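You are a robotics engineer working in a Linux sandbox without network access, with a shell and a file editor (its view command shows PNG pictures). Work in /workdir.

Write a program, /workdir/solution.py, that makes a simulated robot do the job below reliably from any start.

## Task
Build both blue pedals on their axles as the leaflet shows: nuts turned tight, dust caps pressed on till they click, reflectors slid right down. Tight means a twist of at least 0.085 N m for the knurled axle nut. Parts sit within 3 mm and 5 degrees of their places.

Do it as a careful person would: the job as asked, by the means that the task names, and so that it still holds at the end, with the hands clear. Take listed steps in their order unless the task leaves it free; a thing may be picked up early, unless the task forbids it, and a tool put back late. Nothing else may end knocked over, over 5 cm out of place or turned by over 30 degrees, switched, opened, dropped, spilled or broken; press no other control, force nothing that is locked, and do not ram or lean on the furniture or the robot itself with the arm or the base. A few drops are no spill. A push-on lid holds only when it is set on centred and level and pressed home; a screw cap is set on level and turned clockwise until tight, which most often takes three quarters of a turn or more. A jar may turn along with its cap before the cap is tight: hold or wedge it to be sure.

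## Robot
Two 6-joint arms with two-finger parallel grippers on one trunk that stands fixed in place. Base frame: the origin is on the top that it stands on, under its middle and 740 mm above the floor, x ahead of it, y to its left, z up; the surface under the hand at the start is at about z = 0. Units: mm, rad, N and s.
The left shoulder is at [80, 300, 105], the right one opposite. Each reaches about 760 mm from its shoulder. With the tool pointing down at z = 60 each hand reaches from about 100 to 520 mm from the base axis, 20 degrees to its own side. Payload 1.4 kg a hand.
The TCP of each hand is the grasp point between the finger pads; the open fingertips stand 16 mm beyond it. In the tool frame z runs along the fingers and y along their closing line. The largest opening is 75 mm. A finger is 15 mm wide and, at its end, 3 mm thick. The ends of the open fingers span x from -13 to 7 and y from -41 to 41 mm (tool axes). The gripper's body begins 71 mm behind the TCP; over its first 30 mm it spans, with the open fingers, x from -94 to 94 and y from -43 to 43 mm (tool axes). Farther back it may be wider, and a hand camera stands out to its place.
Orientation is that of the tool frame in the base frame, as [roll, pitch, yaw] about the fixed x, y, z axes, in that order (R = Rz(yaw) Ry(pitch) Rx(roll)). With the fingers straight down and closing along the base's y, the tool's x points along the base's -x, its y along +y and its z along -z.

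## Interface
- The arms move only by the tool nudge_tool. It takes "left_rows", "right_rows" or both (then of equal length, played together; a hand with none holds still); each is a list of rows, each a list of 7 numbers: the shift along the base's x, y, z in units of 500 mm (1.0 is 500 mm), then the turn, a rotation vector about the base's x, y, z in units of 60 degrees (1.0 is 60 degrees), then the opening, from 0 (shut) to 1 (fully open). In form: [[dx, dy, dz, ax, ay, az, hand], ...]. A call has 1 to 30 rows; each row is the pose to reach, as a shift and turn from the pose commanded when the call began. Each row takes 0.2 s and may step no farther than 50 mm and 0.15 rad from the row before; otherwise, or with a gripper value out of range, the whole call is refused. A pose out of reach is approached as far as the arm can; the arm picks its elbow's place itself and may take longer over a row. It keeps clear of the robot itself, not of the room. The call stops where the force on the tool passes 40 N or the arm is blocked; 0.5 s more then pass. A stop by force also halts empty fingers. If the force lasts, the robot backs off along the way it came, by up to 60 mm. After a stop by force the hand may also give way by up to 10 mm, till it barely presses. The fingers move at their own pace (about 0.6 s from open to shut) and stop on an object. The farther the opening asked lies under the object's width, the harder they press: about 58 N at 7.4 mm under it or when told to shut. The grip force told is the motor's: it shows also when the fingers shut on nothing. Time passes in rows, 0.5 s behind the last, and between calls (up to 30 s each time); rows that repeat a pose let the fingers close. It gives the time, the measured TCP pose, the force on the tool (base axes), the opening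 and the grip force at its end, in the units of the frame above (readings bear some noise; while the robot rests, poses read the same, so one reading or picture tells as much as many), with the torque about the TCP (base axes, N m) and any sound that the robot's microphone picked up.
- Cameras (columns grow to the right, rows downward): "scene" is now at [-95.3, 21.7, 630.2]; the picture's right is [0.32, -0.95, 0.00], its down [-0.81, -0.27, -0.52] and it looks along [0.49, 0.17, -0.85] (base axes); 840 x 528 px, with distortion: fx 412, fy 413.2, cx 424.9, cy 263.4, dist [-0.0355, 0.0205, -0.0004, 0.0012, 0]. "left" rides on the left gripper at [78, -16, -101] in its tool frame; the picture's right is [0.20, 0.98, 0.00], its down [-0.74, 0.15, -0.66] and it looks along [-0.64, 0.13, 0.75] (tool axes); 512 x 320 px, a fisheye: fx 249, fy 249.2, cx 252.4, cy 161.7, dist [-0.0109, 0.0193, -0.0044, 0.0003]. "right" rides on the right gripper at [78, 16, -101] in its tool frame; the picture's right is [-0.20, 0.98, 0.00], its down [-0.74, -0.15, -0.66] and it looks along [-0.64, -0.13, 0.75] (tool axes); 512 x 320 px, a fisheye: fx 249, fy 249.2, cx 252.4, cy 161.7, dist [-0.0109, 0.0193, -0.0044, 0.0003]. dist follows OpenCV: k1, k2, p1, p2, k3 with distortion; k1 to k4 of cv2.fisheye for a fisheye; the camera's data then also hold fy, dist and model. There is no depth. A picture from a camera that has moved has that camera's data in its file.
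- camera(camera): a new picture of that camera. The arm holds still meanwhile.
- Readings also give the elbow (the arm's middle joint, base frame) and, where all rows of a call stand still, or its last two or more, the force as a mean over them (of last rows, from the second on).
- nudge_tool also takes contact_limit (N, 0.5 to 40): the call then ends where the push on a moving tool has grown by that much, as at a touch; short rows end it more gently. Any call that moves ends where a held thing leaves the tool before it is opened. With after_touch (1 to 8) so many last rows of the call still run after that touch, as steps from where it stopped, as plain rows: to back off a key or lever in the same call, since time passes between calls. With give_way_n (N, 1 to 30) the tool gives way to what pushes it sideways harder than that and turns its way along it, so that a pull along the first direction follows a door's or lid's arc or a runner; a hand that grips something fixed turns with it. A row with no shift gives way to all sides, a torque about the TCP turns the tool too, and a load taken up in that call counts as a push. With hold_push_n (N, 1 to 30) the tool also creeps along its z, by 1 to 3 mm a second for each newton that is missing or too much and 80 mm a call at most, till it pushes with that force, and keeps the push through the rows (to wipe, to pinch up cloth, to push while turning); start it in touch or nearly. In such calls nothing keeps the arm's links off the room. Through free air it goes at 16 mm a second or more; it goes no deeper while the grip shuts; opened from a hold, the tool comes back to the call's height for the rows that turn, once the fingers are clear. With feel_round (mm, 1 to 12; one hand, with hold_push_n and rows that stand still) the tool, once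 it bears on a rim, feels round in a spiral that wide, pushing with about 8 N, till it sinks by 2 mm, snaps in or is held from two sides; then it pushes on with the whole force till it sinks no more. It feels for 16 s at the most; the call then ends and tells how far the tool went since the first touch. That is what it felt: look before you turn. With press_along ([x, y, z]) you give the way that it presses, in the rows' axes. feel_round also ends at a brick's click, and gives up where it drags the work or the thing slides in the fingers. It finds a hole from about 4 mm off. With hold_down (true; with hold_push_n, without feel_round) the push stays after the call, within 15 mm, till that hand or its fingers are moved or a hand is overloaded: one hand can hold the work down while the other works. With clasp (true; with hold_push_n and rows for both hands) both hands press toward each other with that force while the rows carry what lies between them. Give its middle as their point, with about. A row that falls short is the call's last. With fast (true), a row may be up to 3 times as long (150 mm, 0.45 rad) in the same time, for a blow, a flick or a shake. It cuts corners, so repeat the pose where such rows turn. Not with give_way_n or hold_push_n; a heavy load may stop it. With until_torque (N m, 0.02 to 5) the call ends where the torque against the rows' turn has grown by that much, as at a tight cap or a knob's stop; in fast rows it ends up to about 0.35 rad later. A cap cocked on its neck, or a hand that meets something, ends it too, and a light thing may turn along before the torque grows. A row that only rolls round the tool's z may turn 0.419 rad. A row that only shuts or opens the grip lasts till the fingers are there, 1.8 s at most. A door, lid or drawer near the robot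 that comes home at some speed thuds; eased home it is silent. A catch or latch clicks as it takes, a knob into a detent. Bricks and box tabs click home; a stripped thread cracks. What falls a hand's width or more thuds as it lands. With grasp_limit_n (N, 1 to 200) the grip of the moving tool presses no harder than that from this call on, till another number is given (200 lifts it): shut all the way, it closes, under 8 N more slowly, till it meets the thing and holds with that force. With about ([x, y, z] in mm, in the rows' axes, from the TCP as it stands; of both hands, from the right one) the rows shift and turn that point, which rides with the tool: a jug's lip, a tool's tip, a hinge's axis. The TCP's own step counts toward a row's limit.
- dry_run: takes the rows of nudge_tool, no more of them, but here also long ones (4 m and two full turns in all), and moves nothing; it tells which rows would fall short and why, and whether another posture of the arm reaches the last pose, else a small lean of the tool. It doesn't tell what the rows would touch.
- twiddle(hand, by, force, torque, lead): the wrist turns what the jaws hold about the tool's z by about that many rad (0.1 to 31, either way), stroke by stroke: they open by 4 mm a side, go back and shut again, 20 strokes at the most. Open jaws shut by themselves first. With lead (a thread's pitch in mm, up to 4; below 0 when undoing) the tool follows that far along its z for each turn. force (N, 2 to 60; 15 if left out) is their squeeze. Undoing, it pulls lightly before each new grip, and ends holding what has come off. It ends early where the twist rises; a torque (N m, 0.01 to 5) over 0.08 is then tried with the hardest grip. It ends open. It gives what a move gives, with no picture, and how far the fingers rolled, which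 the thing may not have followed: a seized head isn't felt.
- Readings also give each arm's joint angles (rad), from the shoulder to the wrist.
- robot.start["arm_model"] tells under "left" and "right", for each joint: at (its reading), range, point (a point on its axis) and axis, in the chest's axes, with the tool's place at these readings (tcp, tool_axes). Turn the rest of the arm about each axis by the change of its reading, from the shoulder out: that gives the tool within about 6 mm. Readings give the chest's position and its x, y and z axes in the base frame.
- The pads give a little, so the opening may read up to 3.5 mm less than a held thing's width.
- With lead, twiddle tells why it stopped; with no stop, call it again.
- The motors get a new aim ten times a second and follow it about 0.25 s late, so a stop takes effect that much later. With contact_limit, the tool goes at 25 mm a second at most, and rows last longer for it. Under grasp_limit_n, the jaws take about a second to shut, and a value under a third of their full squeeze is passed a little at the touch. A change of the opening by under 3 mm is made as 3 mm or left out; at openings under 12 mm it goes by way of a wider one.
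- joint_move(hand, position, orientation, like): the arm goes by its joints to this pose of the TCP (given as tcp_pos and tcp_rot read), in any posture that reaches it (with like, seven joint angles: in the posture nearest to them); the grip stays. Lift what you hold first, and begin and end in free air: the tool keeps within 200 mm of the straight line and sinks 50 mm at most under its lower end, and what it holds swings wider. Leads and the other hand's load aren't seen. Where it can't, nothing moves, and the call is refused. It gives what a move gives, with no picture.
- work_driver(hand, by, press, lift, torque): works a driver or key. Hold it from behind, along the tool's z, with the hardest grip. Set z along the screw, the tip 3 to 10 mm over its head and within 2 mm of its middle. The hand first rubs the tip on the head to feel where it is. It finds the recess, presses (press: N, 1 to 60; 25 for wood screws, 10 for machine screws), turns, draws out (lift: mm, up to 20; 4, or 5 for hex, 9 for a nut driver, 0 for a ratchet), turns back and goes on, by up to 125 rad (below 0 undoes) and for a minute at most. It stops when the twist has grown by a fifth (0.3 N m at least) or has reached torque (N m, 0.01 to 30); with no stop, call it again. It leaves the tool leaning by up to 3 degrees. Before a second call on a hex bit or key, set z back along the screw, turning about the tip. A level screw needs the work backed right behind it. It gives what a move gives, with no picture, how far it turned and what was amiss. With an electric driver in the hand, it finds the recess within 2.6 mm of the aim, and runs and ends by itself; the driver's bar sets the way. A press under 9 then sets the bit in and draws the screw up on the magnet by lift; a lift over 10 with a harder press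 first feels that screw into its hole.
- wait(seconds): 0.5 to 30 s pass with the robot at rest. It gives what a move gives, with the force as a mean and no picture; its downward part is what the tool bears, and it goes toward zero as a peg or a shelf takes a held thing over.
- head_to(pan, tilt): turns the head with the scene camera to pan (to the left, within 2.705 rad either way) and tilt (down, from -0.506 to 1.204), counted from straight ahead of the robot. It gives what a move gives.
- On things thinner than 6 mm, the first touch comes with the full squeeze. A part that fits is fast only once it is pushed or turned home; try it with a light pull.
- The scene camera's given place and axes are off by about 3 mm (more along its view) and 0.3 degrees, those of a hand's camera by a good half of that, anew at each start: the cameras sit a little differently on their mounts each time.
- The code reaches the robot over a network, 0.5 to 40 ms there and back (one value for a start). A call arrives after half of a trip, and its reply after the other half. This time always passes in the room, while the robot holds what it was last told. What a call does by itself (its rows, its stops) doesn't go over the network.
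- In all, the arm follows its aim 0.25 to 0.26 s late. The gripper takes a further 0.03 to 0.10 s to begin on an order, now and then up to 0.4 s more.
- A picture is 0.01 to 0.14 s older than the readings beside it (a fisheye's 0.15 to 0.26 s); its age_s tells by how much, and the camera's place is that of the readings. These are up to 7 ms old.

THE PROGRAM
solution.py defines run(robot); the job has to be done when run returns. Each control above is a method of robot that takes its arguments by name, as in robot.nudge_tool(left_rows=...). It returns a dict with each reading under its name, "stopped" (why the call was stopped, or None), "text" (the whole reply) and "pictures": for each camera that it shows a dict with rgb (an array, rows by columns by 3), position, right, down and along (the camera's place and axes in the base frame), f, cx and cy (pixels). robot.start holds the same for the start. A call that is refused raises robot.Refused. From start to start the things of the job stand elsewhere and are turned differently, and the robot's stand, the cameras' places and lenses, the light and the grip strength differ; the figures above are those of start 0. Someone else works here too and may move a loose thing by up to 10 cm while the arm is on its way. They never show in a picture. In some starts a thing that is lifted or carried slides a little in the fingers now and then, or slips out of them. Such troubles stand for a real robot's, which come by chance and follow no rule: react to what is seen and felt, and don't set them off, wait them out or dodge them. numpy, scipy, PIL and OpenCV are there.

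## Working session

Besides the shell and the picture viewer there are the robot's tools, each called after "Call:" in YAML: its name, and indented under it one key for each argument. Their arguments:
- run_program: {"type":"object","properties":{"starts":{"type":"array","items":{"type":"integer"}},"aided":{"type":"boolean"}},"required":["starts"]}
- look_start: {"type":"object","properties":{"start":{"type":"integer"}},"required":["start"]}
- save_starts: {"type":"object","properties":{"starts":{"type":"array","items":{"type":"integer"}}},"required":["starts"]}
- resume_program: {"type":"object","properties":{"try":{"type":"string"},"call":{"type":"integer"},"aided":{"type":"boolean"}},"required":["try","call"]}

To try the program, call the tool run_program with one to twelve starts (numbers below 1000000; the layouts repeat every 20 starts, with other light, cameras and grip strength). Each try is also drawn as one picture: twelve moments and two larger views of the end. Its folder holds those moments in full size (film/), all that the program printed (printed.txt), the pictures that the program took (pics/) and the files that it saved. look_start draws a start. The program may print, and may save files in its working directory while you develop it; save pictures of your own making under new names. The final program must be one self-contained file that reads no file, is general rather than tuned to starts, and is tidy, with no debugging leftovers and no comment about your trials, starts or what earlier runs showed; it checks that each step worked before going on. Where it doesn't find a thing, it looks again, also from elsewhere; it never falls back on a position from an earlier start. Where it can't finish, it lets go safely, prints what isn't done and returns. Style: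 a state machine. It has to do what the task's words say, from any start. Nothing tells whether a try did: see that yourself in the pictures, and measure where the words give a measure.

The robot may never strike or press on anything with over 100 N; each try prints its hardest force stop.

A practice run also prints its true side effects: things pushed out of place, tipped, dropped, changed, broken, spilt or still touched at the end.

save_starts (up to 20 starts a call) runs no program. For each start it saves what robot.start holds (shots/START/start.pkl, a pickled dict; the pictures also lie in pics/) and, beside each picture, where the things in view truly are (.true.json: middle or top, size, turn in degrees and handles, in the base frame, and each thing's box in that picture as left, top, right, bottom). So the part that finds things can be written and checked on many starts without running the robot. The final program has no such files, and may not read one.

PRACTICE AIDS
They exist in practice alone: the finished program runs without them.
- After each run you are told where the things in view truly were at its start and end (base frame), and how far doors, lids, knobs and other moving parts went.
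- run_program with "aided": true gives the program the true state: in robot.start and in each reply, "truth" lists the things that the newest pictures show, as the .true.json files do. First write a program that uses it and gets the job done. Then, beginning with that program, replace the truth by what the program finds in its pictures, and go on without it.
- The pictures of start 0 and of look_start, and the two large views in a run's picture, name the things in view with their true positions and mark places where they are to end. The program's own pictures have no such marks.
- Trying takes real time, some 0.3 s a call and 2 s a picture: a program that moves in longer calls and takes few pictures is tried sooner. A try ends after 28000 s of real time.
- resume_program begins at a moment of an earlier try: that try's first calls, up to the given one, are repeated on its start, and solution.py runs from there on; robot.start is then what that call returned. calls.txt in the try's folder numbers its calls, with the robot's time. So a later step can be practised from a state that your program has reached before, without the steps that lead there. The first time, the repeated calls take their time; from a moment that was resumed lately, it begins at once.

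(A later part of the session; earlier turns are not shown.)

Call:
run_program:
  starts: [200,201,202,203,204,205,206,207,208,209,210,211]

```text
start 200: the program ran to its end; ended at 1839 s after 1068 calls; force stops 0; side effects: none; picture: runs/024_start200/film.png
truly, at the start (base frame, mm): large red bearing middle [256.0, 127.0, 17.0], turned -90.0 degrees; pedal body middle [165.0, 217.0, 39.0], turned 153.0 degrees; small green bearing middle [256.0, 182.0, 17.0], turned -90.0 degrees; pedal reflector middle [255.0, 71.0, 37.0], turned -90.0 degrees; pedal reflector middle [255.0, 35.0, 37.0], turned -90.0 degrees; large red bearing middle [254.0, -93.0, 17.0], turned -90.0 degrees; pedal body middle [258.0, -205.0, 39.0], turned 177.0 degrees; small green bearing middle [253.0, -148.0, 17.0], turned -90.0 degrees; pedal reflector middle [255.0, -1.0, 37.0], turned -90.0 degrees; pedal reflector middle [254.0, -37.0, 37.0], turned -90.0 degrees; knurled axle nut middle [448.0, 201.0, 6.0], turned 96.0 degrees; pedal dust cap middle [286.0, 262.0, 11.0], turned 53.0 degrees; knurled axle nut middle [427.0, -150.0, 6.0], turned 131.0 degrees; pedal dust cap middle [476.0, -131.0, 11.0], turned 128.0 degrees; arbor spacer middle [425.0, -300.0, 6.0], turned -90.0 degrees; arbor spacer middle [315.0, -400.0, 77.0], turned -90.0 degrees
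truly, at the end (base frame, mm): pedal body middle [385.0, -10.0, 76.0], turned 89.0 degrees; pedal reflector middle [385.0, 167.0, 81.0], turned -93.0 degrees; pedal reflector middle [386.0, 27.0, 81.0], turned -91.0 degrees; pedal body middle [385.0, 130.0, 76.0], turned -90.0 degrees; pedal reflector middle [384.0, 93.0, 81.0], turned -89.0 degrees; pedal reflector middle [384.0, -47.0, 81.0], turned -92.0 degrees; pedal dust cap middle [385.0, 130.0, 126.0], turned 23.0 degrees; pedal dust cap middle [385.0, -10.0, 126.0], turned 142.0 degrees; arbor spacer middle [315.0, -400.0, 77.0], turned -90.0 degrees; steel wire wheel middle [315.0, -400.0, 65.0], turned -90.0 degrees; folded grey shorts middle [356.0, 510.0, 24.0], turned -89.0 degrees; stripping disc middle [425.0, -380.0, 7.0], turned -90.0 degrees; brass wheel middle [275.0, -280.0, 6.0], turned -90.0 degrees; arbor flange middle [425.0, -460.0, 5.0], turned -90.0 degrees; folded grey shorts middle [362.0, 516.0, 8.0], turned -91.0 degrees; arbor spacer middle [425.0, -300.0, 6.0], turned -90.0 degrees
Both pedals are built.

start 201: the program ran to its end; ended at 1873 s after 950 calls; force stops 0; side effects: none; picture: runs/024_start201/film.png
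truly, at the start (base frame, mm): large red bearing middle [271.0, 241.0, 17.0], turned -84.0 degrees; pedal body middle [163.0, 111.0, 39.0], turned 89.0 degrees; small green bearing middle [265.0, 296.0, 17.0], turned -84.0 degrees; pedal reflector middle [277.0, 185.0, 37.0], turned -84.0 degrees; pedal reflector middle [280.0, 150.0, 37.0], turned -84.0 degrees; large red bearing middle [294.0, 22.0, 17.0], turned -84.0 degrees; pedal body middle [438.0, -101.0, 39.0], turned -144.0 degrees; small green bearing middle [300.0, -32.0, 17.0], turned -84.0 degrees; pedal reflector middle [284.0, 114.0, 37.0], turned -84.0 degrees; pedal reflector middle [288.0, 78.0, 37.0], turned -84.0 degrees; knurled axle nut middle [451.0, 222.0, 6.0], turned -172.0 degrees; pedal dust cap middle [542.0, 293.0, 11.0], turned 55.0 degrees; knurled axle nut middle [312.0, -100.0, 6.0], turned 65.0 degrees; pedal dust cap middle [255.0, -91.0, 11.0], turned 18.0 degrees; arbor spacer middle [425.0, -300.0, 6.0], turned -90.0 degrees; arbor spacer middle [315.0, -400.0, 77.0], turned -90.0 degrees
truly, at the end (base frame, mm): pedal body middle [385.0, 130.0, 76.0], turned 89.0 degrees; pedal reflector middle [385.0, 166.0, 81.0], turned -91.0 degrees; pedal reflector middle [385.0, 27.0, 81.0], turned -88.0 degrees; pedal body middle [385.0, -10.0, 76.0], turned -90.0 degrees; pedal reflector middle [384.0, 93.0, 81.0], turned -92.0 degrees; pedal reflector middle [386.0, -46.0, 81.0], turned -88.0 degrees; pedal dust cap middle [385.0, 130.0, 126.0], turned 24.0 degrees; pedal dust cap middle [385.0, -10.0, 126.0], turned 19.0 degrees; arbor spacer middle [315.0, -400.0, 77.0], turned -90.0 degrees; steel wire wheel middle [315.0, -400.0, 65.0], turned -90.0 degrees; folded grey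 shorts middle [356.0, 510.0, 24.0], turned -89.0 degrees; stripping disc middle [425.0, -380.0, 7.0], turned -90.0 degrees; brass wheel middle [275.0, -280.0, 6.0], turned -90.0 degrees; arbor flange middle [425.0, -460.0, 5.0], turned -90.0 degrees; folded grey shorts middle [362.0, 516.0, 8.0], turned -91.0 degrees; arbor spacer middle [425.0, -300.0, 6.0], turned -90.0 degrees
Both pedals are built.

start 202: the program ran to its end; ended at 1667 s after 1189 calls; force stops 0; side effects: none; picture: runs/024_start202/film.png
truly, at the start (base frame, mm): large red bearing middle [220.0, 19.0, 17.0], turned -89.0 degrees; pedal body middle [402.0, 55.0, 39.0], turned -89.0 degrees; small green bearing middle [219.0, 74.0, 17.0], turned -89.0 degrees; pedal reflector middle [220.0, -37.0, 37.0], turned -89.0 degrees; pedal reflector middle [221.0, -73.0, 37.0], turned -89.0 degrees; large red bearing middle [222.0, -201.0, 17.0], turned -89.0 degrees; pedal body middle [275.0, -112.0, 39.0], turned -89.0 degrees; small green bearing middle [222.0, -256.0, 17.0], turned -89.0 degrees; pedal reflector middle [221.0, -109.0, 37.0], turned -89.0 degrees; pedal reflector middle [221.0, -145.0, 37.0], turned -89.0 degrees; knurled axle nut middle [401.0, 133.0, 6.0], turned -113.0 degrees; pedal dust cap middle [218.0, 201.0, 11.0], turned -8.0 degrees; knurled axle nut middle [402.0, -73.0, 6.0], turned 93.0 degrees; pedal dust cap middle [426.0, -179.0, 11.0], turned 125.0 degrees; arbor spacer middle [375.0, -400.0, 6.0], turned -90.0 degrees; folded grey shorts middle [306.0, 410.0, 24.0], turned -89.0 degrees
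truly, at the end (base frame, mm): pedal body middle [335.0, 30.0, 76.0], turned -91.0 degrees; pedal reflector middle [336.0, 67.0, 81.0], turned -91.0 degrees; pedal reflector middle [335.0, -147.0, 81.0], turned -91.0 degrees; pedal body middle [335.0, -110.0, 76.0], turned -91.0 degrees; pedal reflector middle [336.0, -72.0, 81.0], turned -91.0 degrees; pedal reflector middle [334.0, -7.0, 81.0], turned -91.0 degrees; pedal dust cap middle [335.0, 30.0, 126.0], turned -54.0 degrees; pedal dust cap middle [335.0, -110.0, 126.0], turned 140.0 degrees; arbor spacer middle [265.0, -500.0, 77.0], turned -90.0 degrees; steel wire wheel middle [265.0, -500.0, 65.0], turned -90.0 degrees; folded grey shorts middle [306.0, 410.0, 24.0], turned -89.0 degrees; folded grey shorts middle [312.0, 416.0, 8.0], turned -91.0 degrees; arbor spacer middle [375.0, -400.0, 6.0], turned -90.0 degrees; brass wheel middle [225.0, -380.0, 6.0], turned -90.0 degrees; stripping disc middle [375.0, -480.0, 7.0], turned -90.0 degrees; arbor flange middle [375.0, -560.0, 5.0], turned -90.0 degrees
insert: the reflector catches at a height of 99 mm
Both pedals are built.

start 203: the program ran to its end; ended at 1785 s after 1185 calls; force stops 0; side effects: none; picture: runs/024_start203/film.png
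truly, at the start (base frame, mm): large red bearing middle [238.0, 171.0, 17.0], turned -96.0 degrees; pedal body middle [417.0, 227.0, 39.0], turned 175.0 degrees; small green bearing middle [243.0, 226.0, 17.0], turned -96.0 degrees; pedal reflector middle [232.0, 116.0, 37.0], turned -96.0 degrees; pedal reflector middle [228.0, 80.0, 37.0], turned -96.0 degrees; large red bearing middle [215.0, -48.0, 17.0], turned -96.0 degrees; pedal body middle [394.0, -179.0, 39.0], turned -5.0 degrees; small green bearing middle [209.0, -102.0, 17.0], turned -96.0 degrees; pedal reflector middle [224.0, 44.0, 37.0], turned -96.0 degrees; pedal reflector middle [221.0, 8.0, 37.0], turned -96.0 degrees; knurled axle nut middle [317.0, 46.0, 6.0], turned -163.0 degrees; pedal dust cap middle [318.0, 266.0, 11.0], turned 82.0 degrees; knurled axle nut middle [443.0, -134.0, 6.0], turned 12.0 degrees; pedal dust cap middle [278.0, -174.0, 11.0], turned -47.0 degrees; arbor spacer middle [425.0, -300.0, 6.0], turned -90.0 degrees; arbor spacer middle [315.0, -400.0, 77.0], turned -90.0 degrees
truly, at the end (base frame, mm): pedal body middle [385.0, 130.0, 76.0], turned 91.0 degrees; pedal reflector middle [385.0, 93.0, 81.0], turned -89.0 degrees; pedal reflector middle [384.0, 167.0, 81.0], turned -89.0 degrees; pedal body middle [385.0, -10.0, 76.0], turned 88.0 degrees; pedal reflector middle [387.0, 28.0, 81.0], turned -92.0 degrees; pedal reflector middle [385.0, -47.0, 81.0], turned -91.0 degrees; pedal dust cap middle [385.0, 130.0, 126.0], turned 54.0 degrees; pedal dust cap middle [385.0, -10.0, 126.0], turned -32.0 degrees; arbor spacer middle [315.0, -400.0, 77.0], turned -90.0 degrees; steel wire wheel middle [315.0, -400.0, 65.0], turned -90.0 degrees; folded grey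 shorts middle [356.0, 510.0, 24.0], turned -89.0 degrees; stripping disc middle [425.0, -380.0, 7.0], turned -90.0 degrees; brass wheel middle [275.0, -280.0, 6.0], turned -90.0 degrees; arbor flange middle [425.0, -460.0, 5.0], turned -90.0 degrees; folded grey shorts middle [362.0, 516.0, 8.0], turned -91.0 degrees; arbor spacer middle [425.0, -300.0, 6.0], turned -90.0 degrees
Both pedals are built.

start 204: the program ran to its end; ended at 810 s after 437 calls; force stops 0; side effects: none; picture: runs/024_start204/film.png
truly, at the start (base frame, mm): large red bearing middle [262.0, 185.0, 17.0], turned -94.0 degrees; pedal body middle [459.0, 126.0, 39.0], turned -91.0 degrees; small green bearing middle [266.0, 240.0, 17.0], turned -94.0 degrees; pedal reflector middle [258.0, 129.0, 37.0], turned -94.0 degrees; pedal reflector middle [255.0, 93.0, 37.0], turned -94.0 degrees; large red bearing middle [246.0, -35.0, 17.0], turned -94.0 degrees; pedal body middle [310.0, -183.0, 39.0], turned 77.0 degrees; small green bearing middle [242.0, -89.0, 17.0], turned -94.0 degrees; pedal reflector middle [253.0, 57.0, 37.0], turned -94.0 degrees; pedal reflector middle [250.0, 21.0, 37.0], turned -94.0 degrees; knurled axle nut middle [315.0, 5.0, 6.0], turned -155.0 degrees; pedal dust cap middle [444.0, 216.0, 11.0], turned 120.0 degrees; knurled axle nut middle [427.0, -99.0, 6.0], turned -74.0 degrees; pedal dust cap middle [402.0, -182.0, 11.0], turned -11.0 degrees; arbor spacer middle [425.0, -300.0, 6.0], turned -90.0 degrees; arbor spacer middle [315.0, -400.0, 77.0], turned -90.0 degrees
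truly, at the end (base frame, mm): large red bearing middle [385.0, 130.0, 38.0], turned -105.0 degrees; pedal body middle [429.0, 159.0, 39.0], turned -102.0 degrees; small green bearing middle [266.0, 240.0, 17.0], turned -94.0 degrees; pedal reflector middle [258.0, 129.0, 37.0], turned -94.0 degrees; pedal reflector middle [255.0, 93.0, 37.0], turned -94.0 degrees; large red bearing middle [385.0, -10.0, 38.0], turned -107.0 degrees; pedal body middle [310.0, -183.0, 39.0], turned 77.0 degrees; small green bearing middle [242.0, -90.0, 17.0], turned -94.0 degrees; pedal reflector middle [253.0, 57.0, 37.0], turned -94.0 degrees; pedal reflector middle [250.0, 21.0, 37.0], turned -94.0 degrees; knurled axle nut middle [315.0, 5.0, 6.0], turned -155.0 degrees; pedal dust cap middle [444.0, 216.0, 11.0], turned 120.0 degrees; knurled axle nut middle [427.0, -99.0, 6.0], turned -74.0 degrees; pedal dust cap middle [402.0, -182.0, 11.0], turned -11.0 degrees; arbor spacer middle [315.0, -400.0, 77.0], turned -90.0 degrees; steel wire wheel middle [315.0, -400.0, 65.0], turned -90.0 degrees
grasp: stopped in row 6 (left hand): the held thing left the tool; the commanded pose is now the measured one
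search: can't find the body
search: can't find the body
search: can't find the body
search: can't find the body
search: can't find the body
Not done: body, green, nut, cap, reflector

start 205: the program ran to its end; ended at 2502 s after 1359 calls; force stops 0; side effects: none; picture: runs/024_start205/film.png
truly, at the start (base frame, mm): large red bearing middle [230.0, 217.0, 17.0], turned -93.0 degrees; pedal body middle [468.0, 91.0, 39.0], turned -155.0 degrees; small green bearing middle [233.0, 272.0, 17.0], turned -93.0 degrees; pedal reflector middle [228.0, 161.0, 37.0], turned -93.0 degrees; pedal reflector middle [226.0, 125.0, 37.0], turned -93.0 degrees; large red bearing middle [219.0, -2.0, 17.0], turned -93.0 degrees; pedal body middle [406.0, -166.0, 39.0], turned -52.0 degrees; small green bearing middle [216.0, -57.0, 17.0], turned -93.0 degrees; pedal reflector middle [224.0, 89.0, 37.0], turned -93.0 degrees; pedal reflector middle [222.0, 53.0, 37.0], turned -93.0 degrees; knurled axle nut middle [440.0, 251.0, 6.0], turned -178.0 degrees; pedal dust cap middle [305.0, 193.0, 11.0], turned -166.0 degrees; knurled axle nut middle [426.0, -65.0, 6.0], turned -126.0 degrees; pedal dust cap middle [289.0, -80.0, 11.0], turned -128.0 degrees; arbor spacer middle [315.0, -350.0, 77.0], turned -90.0 degrees; steel wire wheel middle [315.0, -350.0, 65.0], turned -90.0 degrees
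truly, at the end (base frame, mm): pedal body middle [385.0, 180.0, 76.0], turned -90.0 degrees; pedal reflector middle [386.0, 77.0, 81.0], turned -91.0 degrees; pedal reflector middle [384.0, 3.0, 81.0], turned -91.0 degrees; pedal body middle [385.0, 40.0, 76.0], turned -91.0 degrees; pedal reflector middle [384.0, 143.0, 81.0], turned -88.0 degrees; pedal reflector middle [385.0, 217.0, 81.0], turned -90.0 degrees; pedal dust cap middle [385.0, 40.0, 126.0], turned 179.0 degrees; pedal dust cap middle [385.0, 180.0, 126.0], turned -84.0 degrees; arbor spacer middle [315.0, -350.0, 77.0], turned -90.0 degrees; steel wire wheel middle [315.0, -350.0, 65.0], turned -90.0 degrees; arbor flange middle [425.0, -410.0, 5.0], turned -90.0 degrees; scrap tray middle [295.0, -525.0, 14.0], turned -90.0 degrees; stripping disc middle [425.0, -330.0, 7.0], turned -90.0 degrees; knurled arbor nut middle [425.0, -480.0, 9.0], turned -90.0 degrees; folded grey shorts middle [356.0, 560.0, 24.0], turned -89.0 degrees; folded grey shorts middle [362.0, 566.0, 8.0], turned -91.0 degrees
press_home: the nut is not down
tighten: stopped in row 14 (left hand): the held thing left the tool; the commanded pose is now the measured one
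tighten: the nut does not get tight
Both pedals are built.

start 206: the program ran to its end; ended at 1706 s after 1003 calls; force stops 0; side effects: none; picture: runs/024_start206/film.png
truly, at the start (base frame, mm): large red bearing middle [228.0, 97.0, 17.0], turned -87.0 degrees; pedal body middle [428.0, 277.0, 39.0], turned 56.0 degrees; small green bearing middle [226.0, 152.0, 17.0], turned -87.0 degrees; pedal reflector middle [231.0, 42.0, 37.0], turned -87.0 degrees; pedal reflector middle [233.0, 6.0, 37.0], turned -87.0 degrees; large red bearing middle [240.0, -122.0, 17.0], turned -87.0 degrees; pedal body middle [453.0, -119.0, 39.0], turned -66.0 degrees; small green bearing middle [242.0, -177.0, 17.0], turned -87.0 degrees; pedal reflector middle [235.0, -30.0, 37.0], turned -87.0 degrees; pedal reflector middle [237.0, -66.0, 37.0], turned -87.0 degrees; knurled axle nut middle [303.0, 172.0, 6.0], turned 70.0 degrees; pedal dust cap middle [271.0, 229.0, 11.0], turned 82.0 degrees; knurled axle nut middle [296.0, -125.0, 6.0], turned 122.0 degrees; pedal dust cap middle [371.0, -184.0, 11.0], turned -100.0 degrees; arbor spacer middle [425.0, -300.0, 6.0], turned -90.0 degrees; arbor spacer middle [315.0, -400.0, 77.0], turned -90.0 degrees
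truly, at the end (base frame, mm): pedal body middle [385.0, 130.0, 76.0], turned 89.0 degrees; pedal reflector middle [386.0, 167.0, 81.0], turned -91.0 degrees; pedal reflector middle [384.0, 93.0, 81.0], turned -90.0 degrees; pedal body middle [385.0, -10.0, 76.0], turned -92.0 degrees; pedal reflector middle [386.0, 28.0, 81.0], turned -92.0 degrees; pedal reflector middle [385.0, -47.0, 81.0], turned -92.0 degrees; pedal dust cap middle [385.0, 130.0, 126.0], turned 68.0 degrees; pedal dust cap middle [385.0, -10.0, 126.0], turned -85.0 degrees; arbor spacer middle [315.0, -400.0, 77.0], turned -90.0 degrees; steel wire wheel middle [315.0, -400.0, 65.0], turned -90.0 degrees; folded grey shorts middle [356.0, 510.0, 24.0], turned -89.0 degrees; brass wheel middle [275.0, -280.0, 6.0], turned -90.0 degrees; stripping disc middle [425.0, -380.0, 7.0], turned -90.0 degrees; arbor flange middle [425.0, -460.0, 5.0], turned -90.0 degrees; folded grey shorts middle [362.0, 516.0, 8.0], turned -91.0 degrees; arbor spacer middle [425.0, -300.0, 6.0], turned -90.0 degrees
Both pedals are built.

start 207: the program ran to its end; ended at 1640 s after 1021 calls; force stops 0; side effects: none; picture: runs/024_start207/film.png
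truly, at the start (base frame, mm): large red bearing middle [260.0, 165.0, 17.0], turned -92.0 degrees; pedal body middle [297.0, 309.0, 39.0], turned 172.0 degrees; small green bearing middle [263.0, 220.0, 17.0], turned -92.0 degrees; pedal reflector middle [258.0, 109.0, 37.0], turned -92.0 degrees; pedal reflector middle [256.0, 73.0, 37.0], turned -92.0 degrees; large red bearing middle [251.0, -55.0, 17.0], turned -92.0 degrees; pedal body middle [126.0, -37.0, 39.0], turned 31.0 degrees; small green bearing middle [248.0, -110.0, 17.0], turned -92.0 degrees; pedal reflector middle [255.0, 37.0, 37.0], turned -92.0 degrees; pedal reflector middle [253.0, 1.0, 37.0], turned -92.0 degrees; knurled axle nut middle [418.0, 235.0, 6.0], turned -111.0 degrees; pedal dust cap middle [432.0, 278.0, 11.0], turned 13.0 degrees; knurled axle nut middle [390.0, -173.0, 6.0], turned -178.0 degrees; pedal dust cap middle [346.0, -248.0, 11.0], turned -48.0 degrees; arbor spacer middle [425.0, -300.0, 6.0], turned -90.0 degrees; arbor spacer middle [315.0, -400.0, 77.0], turned -90.0 degrees
truly, at the end (base frame, mm): pedal body middle [385.0, -10.0, 76.0], turned 89.0 degrees; pedal reflector middle [384.0, 93.0, 81.0], turned -91.0 degrees; pedal reflector middle [385.0, 167.0, 81.0], turned -91.0 degrees; pedal body middle [385.0, 130.0, 76.0], turned 89.0 degrees; pedal reflector middle [386.0, 27.0, 81.0], turned -91.0 degrees; pedal reflector middle [384.0, -47.0, 81.0], turned -91.0 degrees; pedal dust cap middle [385.0, 130.0, 126.0], turned -17.0 degrees; pedal dust cap middle [385.0, -10.0, 126.0], turned -19.0 degrees; arbor spacer middle [315.0, -400.0, 77.0], turned -90.0 degrees; steel wire wheel middle [315.0, -400.0, 65.0], turned -90.0 degrees; folded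 grey shorts middle [356.0, 510.0, 24.0], turned -89.0 degrees; stripping disc middle [425.0, -380.0, 7.0], turned -90.0 degrees; brass wheel middle [275.0, -280.0, 6.0], turned -90.0 degrees; arbor flange middle [425.0, -460.0, 5.0], turned -90.0 degrees; folded grey shorts middle [362.0, 516.0, 8.0], turned -91.0 degrees; arbor spacer middle [425.0, -300.0, 6.0], turned -90.0 degrees
Both pedals are built.

start 208: the program ran to its end; ended at 1695 s after 1066 calls; force stops 0; side effects: none; picture: runs/024_start208/film.png
truly, at the start (base frame, mm): large red bearing middle [243.0, 135.0, 17.0], turned -94.0 degrees; pedal body middle [414.0, 300.0, 39.0], turned -17.0 degrees; small green bearing middle [247.0, 190.0, 17.0], turned -94.0 degrees; pedal reflector middle [238.0, 80.0, 37.0], turned -94.0 degrees; pedal reflector middle [236.0, 44.0, 37.0], turned -94.0 degrees; large red bearing middle [226.0, -84.0, 17.0], turned -94.0 degrees; pedal body middle [476.0, -3.0, 39.0], turned 76.0 degrees; small green bearing middle [221.0, -139.0, 17.0], turned -94.0 degrees; pedal reflector middle [233.0, 8.0, 37.0], turned -94.0 degrees; pedal reflector middle [230.0, -28.0, 37.0], turned -94.0 degrees; knurled axle nut middle [310.0, 168.0, 6.0], turned 152.0 degrees; pedal dust cap middle [224.0, 258.0, 11.0], turned -106.0 degrees; knurled axle nut middle [334.0, -105.0, 6.0], turned 29.0 degrees; pedal dust cap middle [385.0, -162.0, 11.0], turned 117.0 degrees; arbor spacer middle [425.0, -300.0, 6.0], turned -90.0 degrees; arbor spacer middle [315.0, -400.0, 77.0], turned -90.0 degrees
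truly, at the end (base frame, mm): pedal body middle [385.0, -10.0, 76.0], turned -90.0 degrees; pedal reflector middle [386.0, 26.0, 81.0], turned -90.0 degrees; pedal reflector middle [383.0, 93.0, 81.0], turned -91.0 degrees; pedal body middle [385.0, 130.0, 76.0], turned 89.0 degrees; pedal reflector middle [385.0, 167.0, 81.0], turned -91.0 degrees; pedal reflector middle [385.0, -48.0, 81.0], turned -90.0 degrees; pedal dust cap middle [385.0, 130.0, 126.0], turned -166.0 degrees; pedal dust cap middle [385.0, -10.0, 126.0], turned 131.0 degrees; arbor spacer middle [315.0, -400.0, 77.0], turned -90.0 degrees; steel wire wheel middle [315.0, -400.0, 65.0], turned -90.0 degrees; folded grey shorts middle [356.0, 510.0, 24.0], turned -89.0 degrees; stripping disc middle [425.0, -380.0, 7.0], turned -90.0 degrees; brass wheel middle [275.0, -280.0, 6.0], turned -90.0 degrees; arbor flange middle [425.0, -460.0, 5.0], turned -90.0 degrees; folded grey shorts middle [362.0, 516.0, 8.0], turned -91.0 degrees; arbor spacer middle [425.0, -300.0, 6.0], turned -90.0 degrees
Both pedals are built.

start 209: the program ran to its end; ended at 1650 s after 1210 calls; force stops 0; side effects: none; picture: runs/024_start209/film.png
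truly, at the start (base frame, mm): large red bearing middle [204.0, 181.0, 17.0], turned -92.0 degrees; pedal body middle [418.0, 260.0, 39.0], turned -46.0 degrees; small green bearing middle [205.0, 236.0, 17.0], turned -92.0 degrees; pedal reflector middle [202.0, 125.0, 37.0], turned -92.0 degrees; pedal reflector middle [201.0, 89.0, 37.0], turned -92.0 degrees; large red bearing middle [196.0, -39.0, 17.0], turned -92.0 degrees; pedal body middle [402.0, -138.0, 39.0], turned 177.0 degrees; small green bearing middle [195.0, -94.0, 17.0], turned -92.0 degrees; pedal reflector middle [199.0, 53.0, 37.0], turned -92.0 degrees; pedal reflector middle [198.0, 17.0, 37.0], turned -92.0 degrees; knurled axle nut middle [270.0, 233.0, 6.0], turned 134.0 degrees; pedal dust cap middle [376.0, 358.0, 11.0], turned 71.0 degrees; knurled axle nut middle [303.0, -58.0, 6.0], turned -6.0 degrees; pedal dust cap middle [317.0, -157.0, 11.0], turned 69.0 degrees; stripping disc middle [375.0, -330.0, 7.0], turned -90.0 degrees; arbor spacer middle [375.0, -250.0, 6.0], turned -90.0 degrees
truly, at the end (base frame, mm): pedal body middle [335.0, 180.0, 76.0], turned -91.0 degrees; pedal reflector middle [335.0, 217.0, 81.0], turned -92.0 degrees; pedal reflector middle [334.0, 3.0, 81.0], turned -91.0 degrees; pedal body middle [335.0, 40.0, 76.0], turned -91.0 degrees; pedal reflector middle [334.0, 143.0, 81.0], turned -91.0 degrees; pedal reflector middle [335.0, 77.0, 81.0], turned -89.0 degrees; pedal dust cap middle [335.0, 180.0, 126.0], turned 42.0 degrees; pedal dust cap middle [335.0, 40.0, 126.0], turned 100.0 degrees; arbor spacer middle [265.0, -350.0, 77.0], turned -90.0 degrees; steel wire wheel middle [265.0, -350.0, 65.0], turned -90.0 degrees; arbor flange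 middle [375.0, -410.0, 5.0], turned -90.0 degrees; stripping disc middle [375.0, -330.0, 7.0], turned -90.0 degrees; knurled arbor nut middle [375.0, -480.0, 9.0], turned -90.0 degrees; scrap tray middle [245.0, -525.0, 14.0], turned -90.0 degrees; folded grey shorts middle [306.0, 560.0, 24.0], turned -89.0 degrees; arbor spacer middle [375.0, -250.0, 6.0], turned -90.0 degrees
Both pedals are built.

start 210: the program ran to its end; ended at 2070 s after 1111 calls; force stops 0; side effects: none; picture: runs/024_start210/film.png
truly, at the start (base frame, mm): large red bearing middle [245.0, 244.0, 17.0], turned -88.0 degrees; pedal body middle [468.0, 285.0, 39.0], turned 4.0 degrees; small green bearing middle [244.0, 299.0, 17.0], turned -88.0 degrees; pedal reflector middle [247.0, 188.0, 37.0], turned -88.0 degrees; pedal reflector middle [249.0, 152.0, 37.0], turned -88.0 degrees; large red bearing middle [253.0, 24.0, 17.0], turned -88.0 degrees; pedal body middle [384.0, -177.0, 39.0], turned 158.0 degrees; small green bearing middle [255.0, -31.0, 17.0], turned -88.0 degrees; pedal reflector middle [250.0, 116.0, 37.0], turned -88.0 degrees; pedal reflector middle [251.0, 80.0, 37.0], turned -88.0 degrees; knurled axle nut middle [318.0, 156.0, 6.0], turned 6.0 degrees; pedal dust cap middle [334.0, 308.0, 11.0], turned -16.0 degrees; knurled axle nut middle [461.0, -114.0, 6.0], turned -93.0 degrees; pedal dust cap middle [246.0, -189.0, 11.0], turned 109.0 degrees; arbor spacer middle [425.0, -300.0, 6.0], turned -90.0 degrees; arbor spacer middle [315.0, -400.0, 77.0], turned -90.0 degrees
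truly, at the end (base frame, mm): pedal body middle [385.0, 130.0, 76.0], turned -92.0 degrees; pedal reflector middle [386.0, 27.0, 81.0], turned -90.0 degrees; pedal reflector middle [386.0, 167.0, 81.0], turned -92.0 degrees; pedal body middle [385.0, -10.0, 76.0], turned 89.0 degrees; pedal reflector middle [383.0, 93.0, 81.0], turned -92.0 degrees; pedal reflector middle [384.0, -47.0, 81.0], turned -93.0 degrees; pedal dust cap middle [385.0, 130.0, 126.0], turned -46.0 degrees; pedal dust cap middle [385.0, -10.0, 126.0], turned 140.0 degrees; arbor spacer middle [315.0, -400.0, 77.0], turned -90.0 degrees; steel wire wheel middle [315.0, -400.0, 65.0], turned -90.0 degrees; brass wheel middle [275.0, -280.0, 6.0], turned -90.0 degrees; folded grey shorts middle [356.0, 510.0, 24.0], turned -89.0 degrees; stripping disc middle [425.0, -380.0, 7.0], turned -90.0 degrees; arbor flange middle [425.0, -460.0, 5.0], turned -90.0 degrees; arbor spacer middle [425.0, -300.0, 6.0], turned -90.0 degrees; folded grey shorts middle [362.0, 516.0, 8.0], turned -91.0 degrees
Both pedals are built.

start 211: the program ran to its end; ended at 1817 s after 1483 calls; force stops 0; side effects: none; picture: runs/024_start211/film.png
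truly, at the start (base frame, mm): large red bearing middle [170.0, 31.0, 17.0], turned -90.0 degrees; pedal body middle [397.0, 156.0, 39.0], turned 141.0 degrees; small green bearing middle [170.0, 86.0, 17.0], turned -90.0 degrees; pedal reflector middle [170.0, -25.0, 37.0], turned -90.0 degrees; pedal reflector middle [169.0, -61.0, 37.0], turned -90.0 degrees; large red bearing middle [169.0, -189.0, 17.0], turned -90.0 degrees; pedal body middle [430.0, -193.0, 39.0], turned 107.0 degrees; small green bearing middle [168.0, -244.0, 17.0], turned -90.0 degrees; pedal reflector middle [169.0, -97.0, 37.0], turned -90.0 degrees; pedal reflector middle [169.0, -133.0, 37.0], turned -90.0 degrees; knurled axle nut middle [235.0, 78.0, 6.0], turned -49.0 degrees; pedal dust cap middle [254.0, 165.0, 11.0], turned -165.0 degrees; knurled axle nut middle [260.0, -176.0, 6.0], turned 147.0 degrees; pedal dust cap middle [327.0, -272.0, 11.0], turned -169.0 degrees; arbor spacer middle [375.0, -400.0, 6.0], turned -90.0 degrees; folded grey shorts middle [306.0, 410.0, 24.0], turned -89.0 degrees
truly, at the end (base frame, mm): pedal body middle [335.0, 30.0, 76.0], turned 89.0 degrees; pedal reflector middle [335.0, 67.0, 81.0], turned -91.0 degrees; pedal reflector middle [335.0, -7.0, 81.0], turned -91.0 degrees; pedal body middle [335.0, -110.0, 76.0], turned 89.0 degrees; pedal reflector middle [335.0, -73.0, 81.0], turned -92.0 degrees; pedal reflector middle [334.0, -147.0, 81.0], turned -91.0 degrees; pedal dust cap middle [335.0, 30.0, 126.0], turned -180.0 degrees; pedal dust cap middle [335.0, -110.0, 126.0], turned -138.0 degrees; arbor spacer middle [265.0, -500.0, 77.0], turned -90.0 degrees; steel wire wheel middle [265.0, -500.0, 65.0], turned -90.0 degrees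; folded grey shorts middle [306.0, 410.0, 24.0], turned -89.0 degrees; folded grey shorts middle [312.0, 416.0, 8.0], turned -91.0 degrees; arbor spacer middle [375.0, -400.0, 6.0], turned -90.0 degrees; brass wheel middle [225.0, -380.0, 6.0], turned -90.0 degrees; stripping disc middle [375.0, -480.0, 7.0], turned -90.0 degrees; arbor flange middle [375.0, -560.0, 5.0], turned -90.0 degrees
grasp: the arm fell short
Both pedals are built.
```

```bash
cd /workdir; ls runs/024_start204 runs/024_start204/pics | head -60; tail -n +1 runs/024_start204/calls.txt | grep -v dry_run | sed -n '60,130p' | cut -c1-150
```

```text
runs/024_start204:
calls.txt
film
film.png
pics
printed.txt
solution.py

runs/024_start204/pics:
000_left.json
000_left.png
000_right.json
000_right.png
000_scene.json
000_scene.png
008_scene.json
008_scene.png
011_left.json
011_left.png
013_left.json
013_left.png
016_left.json
016_left.png
020_right.json
020_right.png
023_right.json
023_right.png
026_right.json
026_right.png
097_left.json
097_left.png
101_left.json
101_left.png
105_left.json
105_left.png
107_left.json
107_left.png
110_left.json
110_left.png
121_left.json
121_left.png
128_left.json
128_left.png
139_left.json
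139_left.png
174_right.json
174_right.png
177_right.json
177_right.png
181_right.json
181_right.png
183_right.json
183_right.png
186_right.json
186_right.png
194_right.json
194_right.png
198_right.json
198_right.png
208_right.json
156 146.5 s nudge_tool
157 146.6 s camera
158 149.4 s nudge_tool
159 151.4 s nudge_tool
160 151.4 s camera
161 154.0 s nudge_tool
162 154.1 s camera
163 159.7 s nudge_tool
164 159.8 s camera
165 162.8 s nudge_tool
166 165.5 s nudge_tool
167 168.3 s nudge_tool
168 171.1 s nudge_tool
169 173.8 s nudge_tool
170 176.6 s nudge_tool
171 176.6 s camera
172 179.8 s nudge_tool
173 182.6 s nudge_tool
174 182.7 s camera
175 185.3 s nudge_tool
176 188.1 s nudge_tool
177 190.2 s nudge_tool
178 192.4 s nudge_tool
179 195.3 s nudge_tool
180 196.7 s nudge_tool
181 200.8 s nudge_tool
182 200.9 s camera
183 209.6 s nudge_tool
184 214.2 s nudge_tool
185 214.2 s camera
186 217.1 s nudge_tool
187 217.1 s camera
188 219.8 s nudge_tool
189 221.3 s nudge_tool
190 223.3 s nudge_tool
191 223.3 s camera
192 225.8 s nudge_tool
193 227.1 s nudge_tool
194 228.9 s nudge_tool
195 229.6 s joint_move
196 230.4 s joint_move
197 234.7 s nudge_tool
198 235.7 s head_to
199 236.7 s wait
200 236.8 s camera
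201 245.0 s nudge_tool
202 245.1 s camera
203 252.8 s nudge_tool
204 256.6 s nudge_tool
205 256.7 s camera
206 260.2 s head_to
207 261.2 s wait
208 261.3 s camera
209 264.4 s head_to
210 265.5 s wait
211 265.5 s camera
212 269.8 s nudge_tool
213 269.9 s camera
214 275.8 s nudge_tool
215 275.8 s camera
216 282.3 s nudge_tool
217 282.3 s camera
218 285.6 s head_to
219 286.6 s wait
220 286.7 s camera
221 292.7 s nudge_tool
222 292.7 s camera
223 296.6 s nudge_tool
224 296.7 s camera
225 300.4 s nudge_tool
226 300.4 s camera
```

View /workdir/runs/024_start204/film.png

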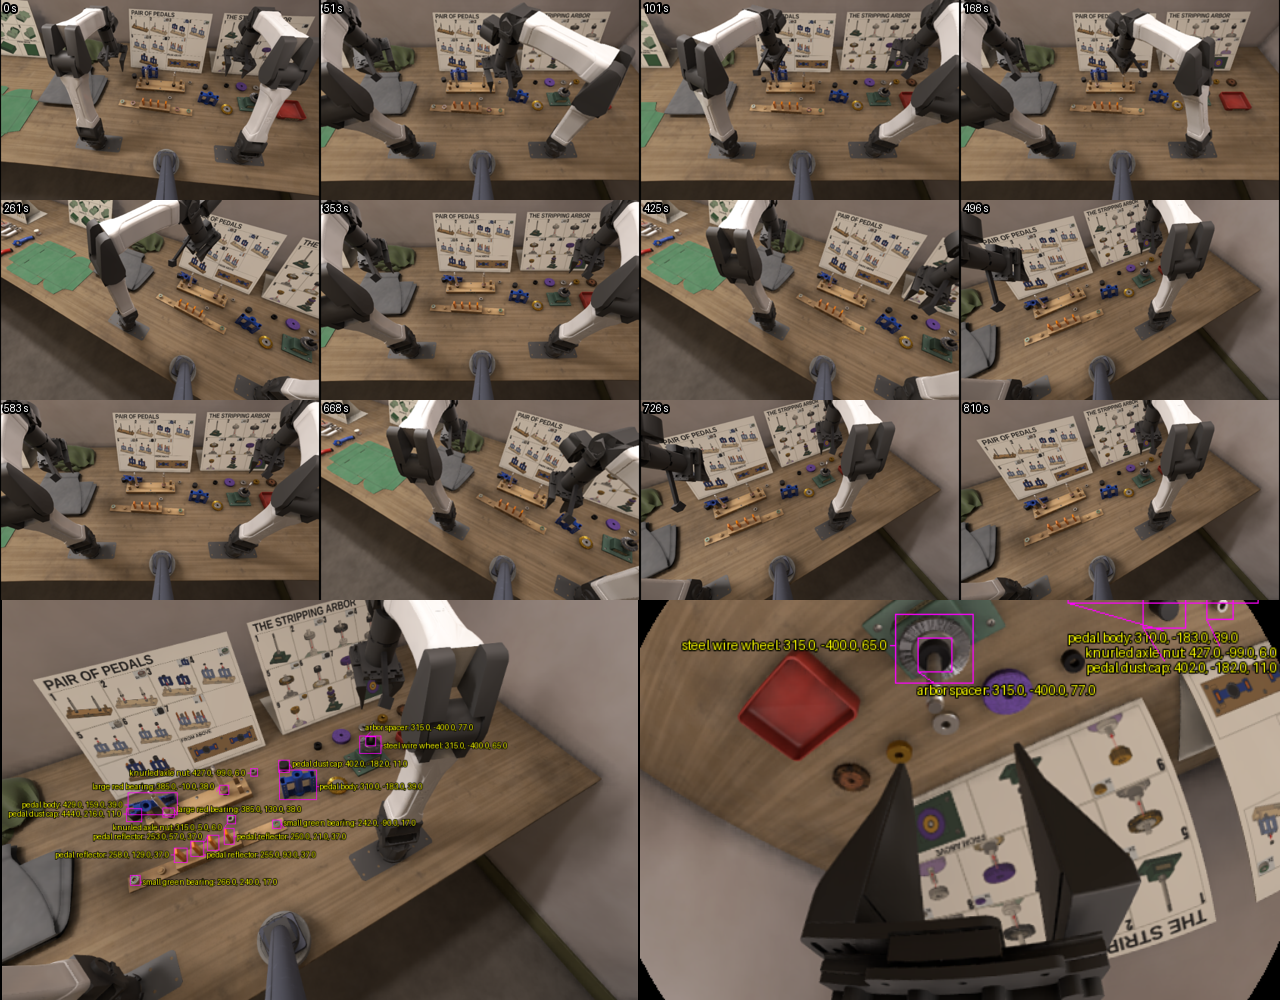

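```bash
cd /workdir; ls runs | tail -30; ls runs/024_start204; ls runs/024_start204/pics | tail -40; cat runs/024_start204/printed.txt; echo; cat runs/024_start205/printed.txt
```

```text
022_start146
022_start147
022_start148
022_start149
022_start150
022_start151
023_start144
023_start145
023_start149
023_start152
023_start153
023_start154
023_start155
023_start156
023_start157
023_start158
023_start159
023_start160
024_start200
024_start201
024_start202
024_start203
024_start204
024_start205
024_start206
024_start207
024_start208
024_start209
024_start210
024_start211
calls.txt
film
film.png
pics
printed.txt
solution.py
425_right.json
425_right.png
431_scene.json
431_scene.png
433_right.json
433_right.png
436_left.json
436_left.png
439_scene.json
439_scene.png
442_scene.json
442_scene.png
444_left.json
444_left.png
446_left.json
446_left.png
448_left.json
448_left.png
451_scene.json
451_scene.png
453_left.json
453_left.png
455_left.json
455_left.png
457_left.json
457_left.png
460_right.json
460_right.png
462_right.json
462_right.png
464_right.json
464_right.png
468_scene.json
468_scene.png
470_right.json
470_right.png
472_right.json
472_right.png
474_right.json
474_right.png
grasp: stopped in row 6 (left hand): the held thing left the tool; the commanded pose is now the measured one
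search: can't find the body
search: can't find the body
search: can't find the body
search: can't find the body
search: can't find the body
Not done: body, green, nut, cap, reflector

press_home: the nut is not down
tighten: stopped in row 14 (left hand): the held thing left the tool; the commanded pose is now the measured one
tighten: the nut does not get tight
Both pedals are built.
```

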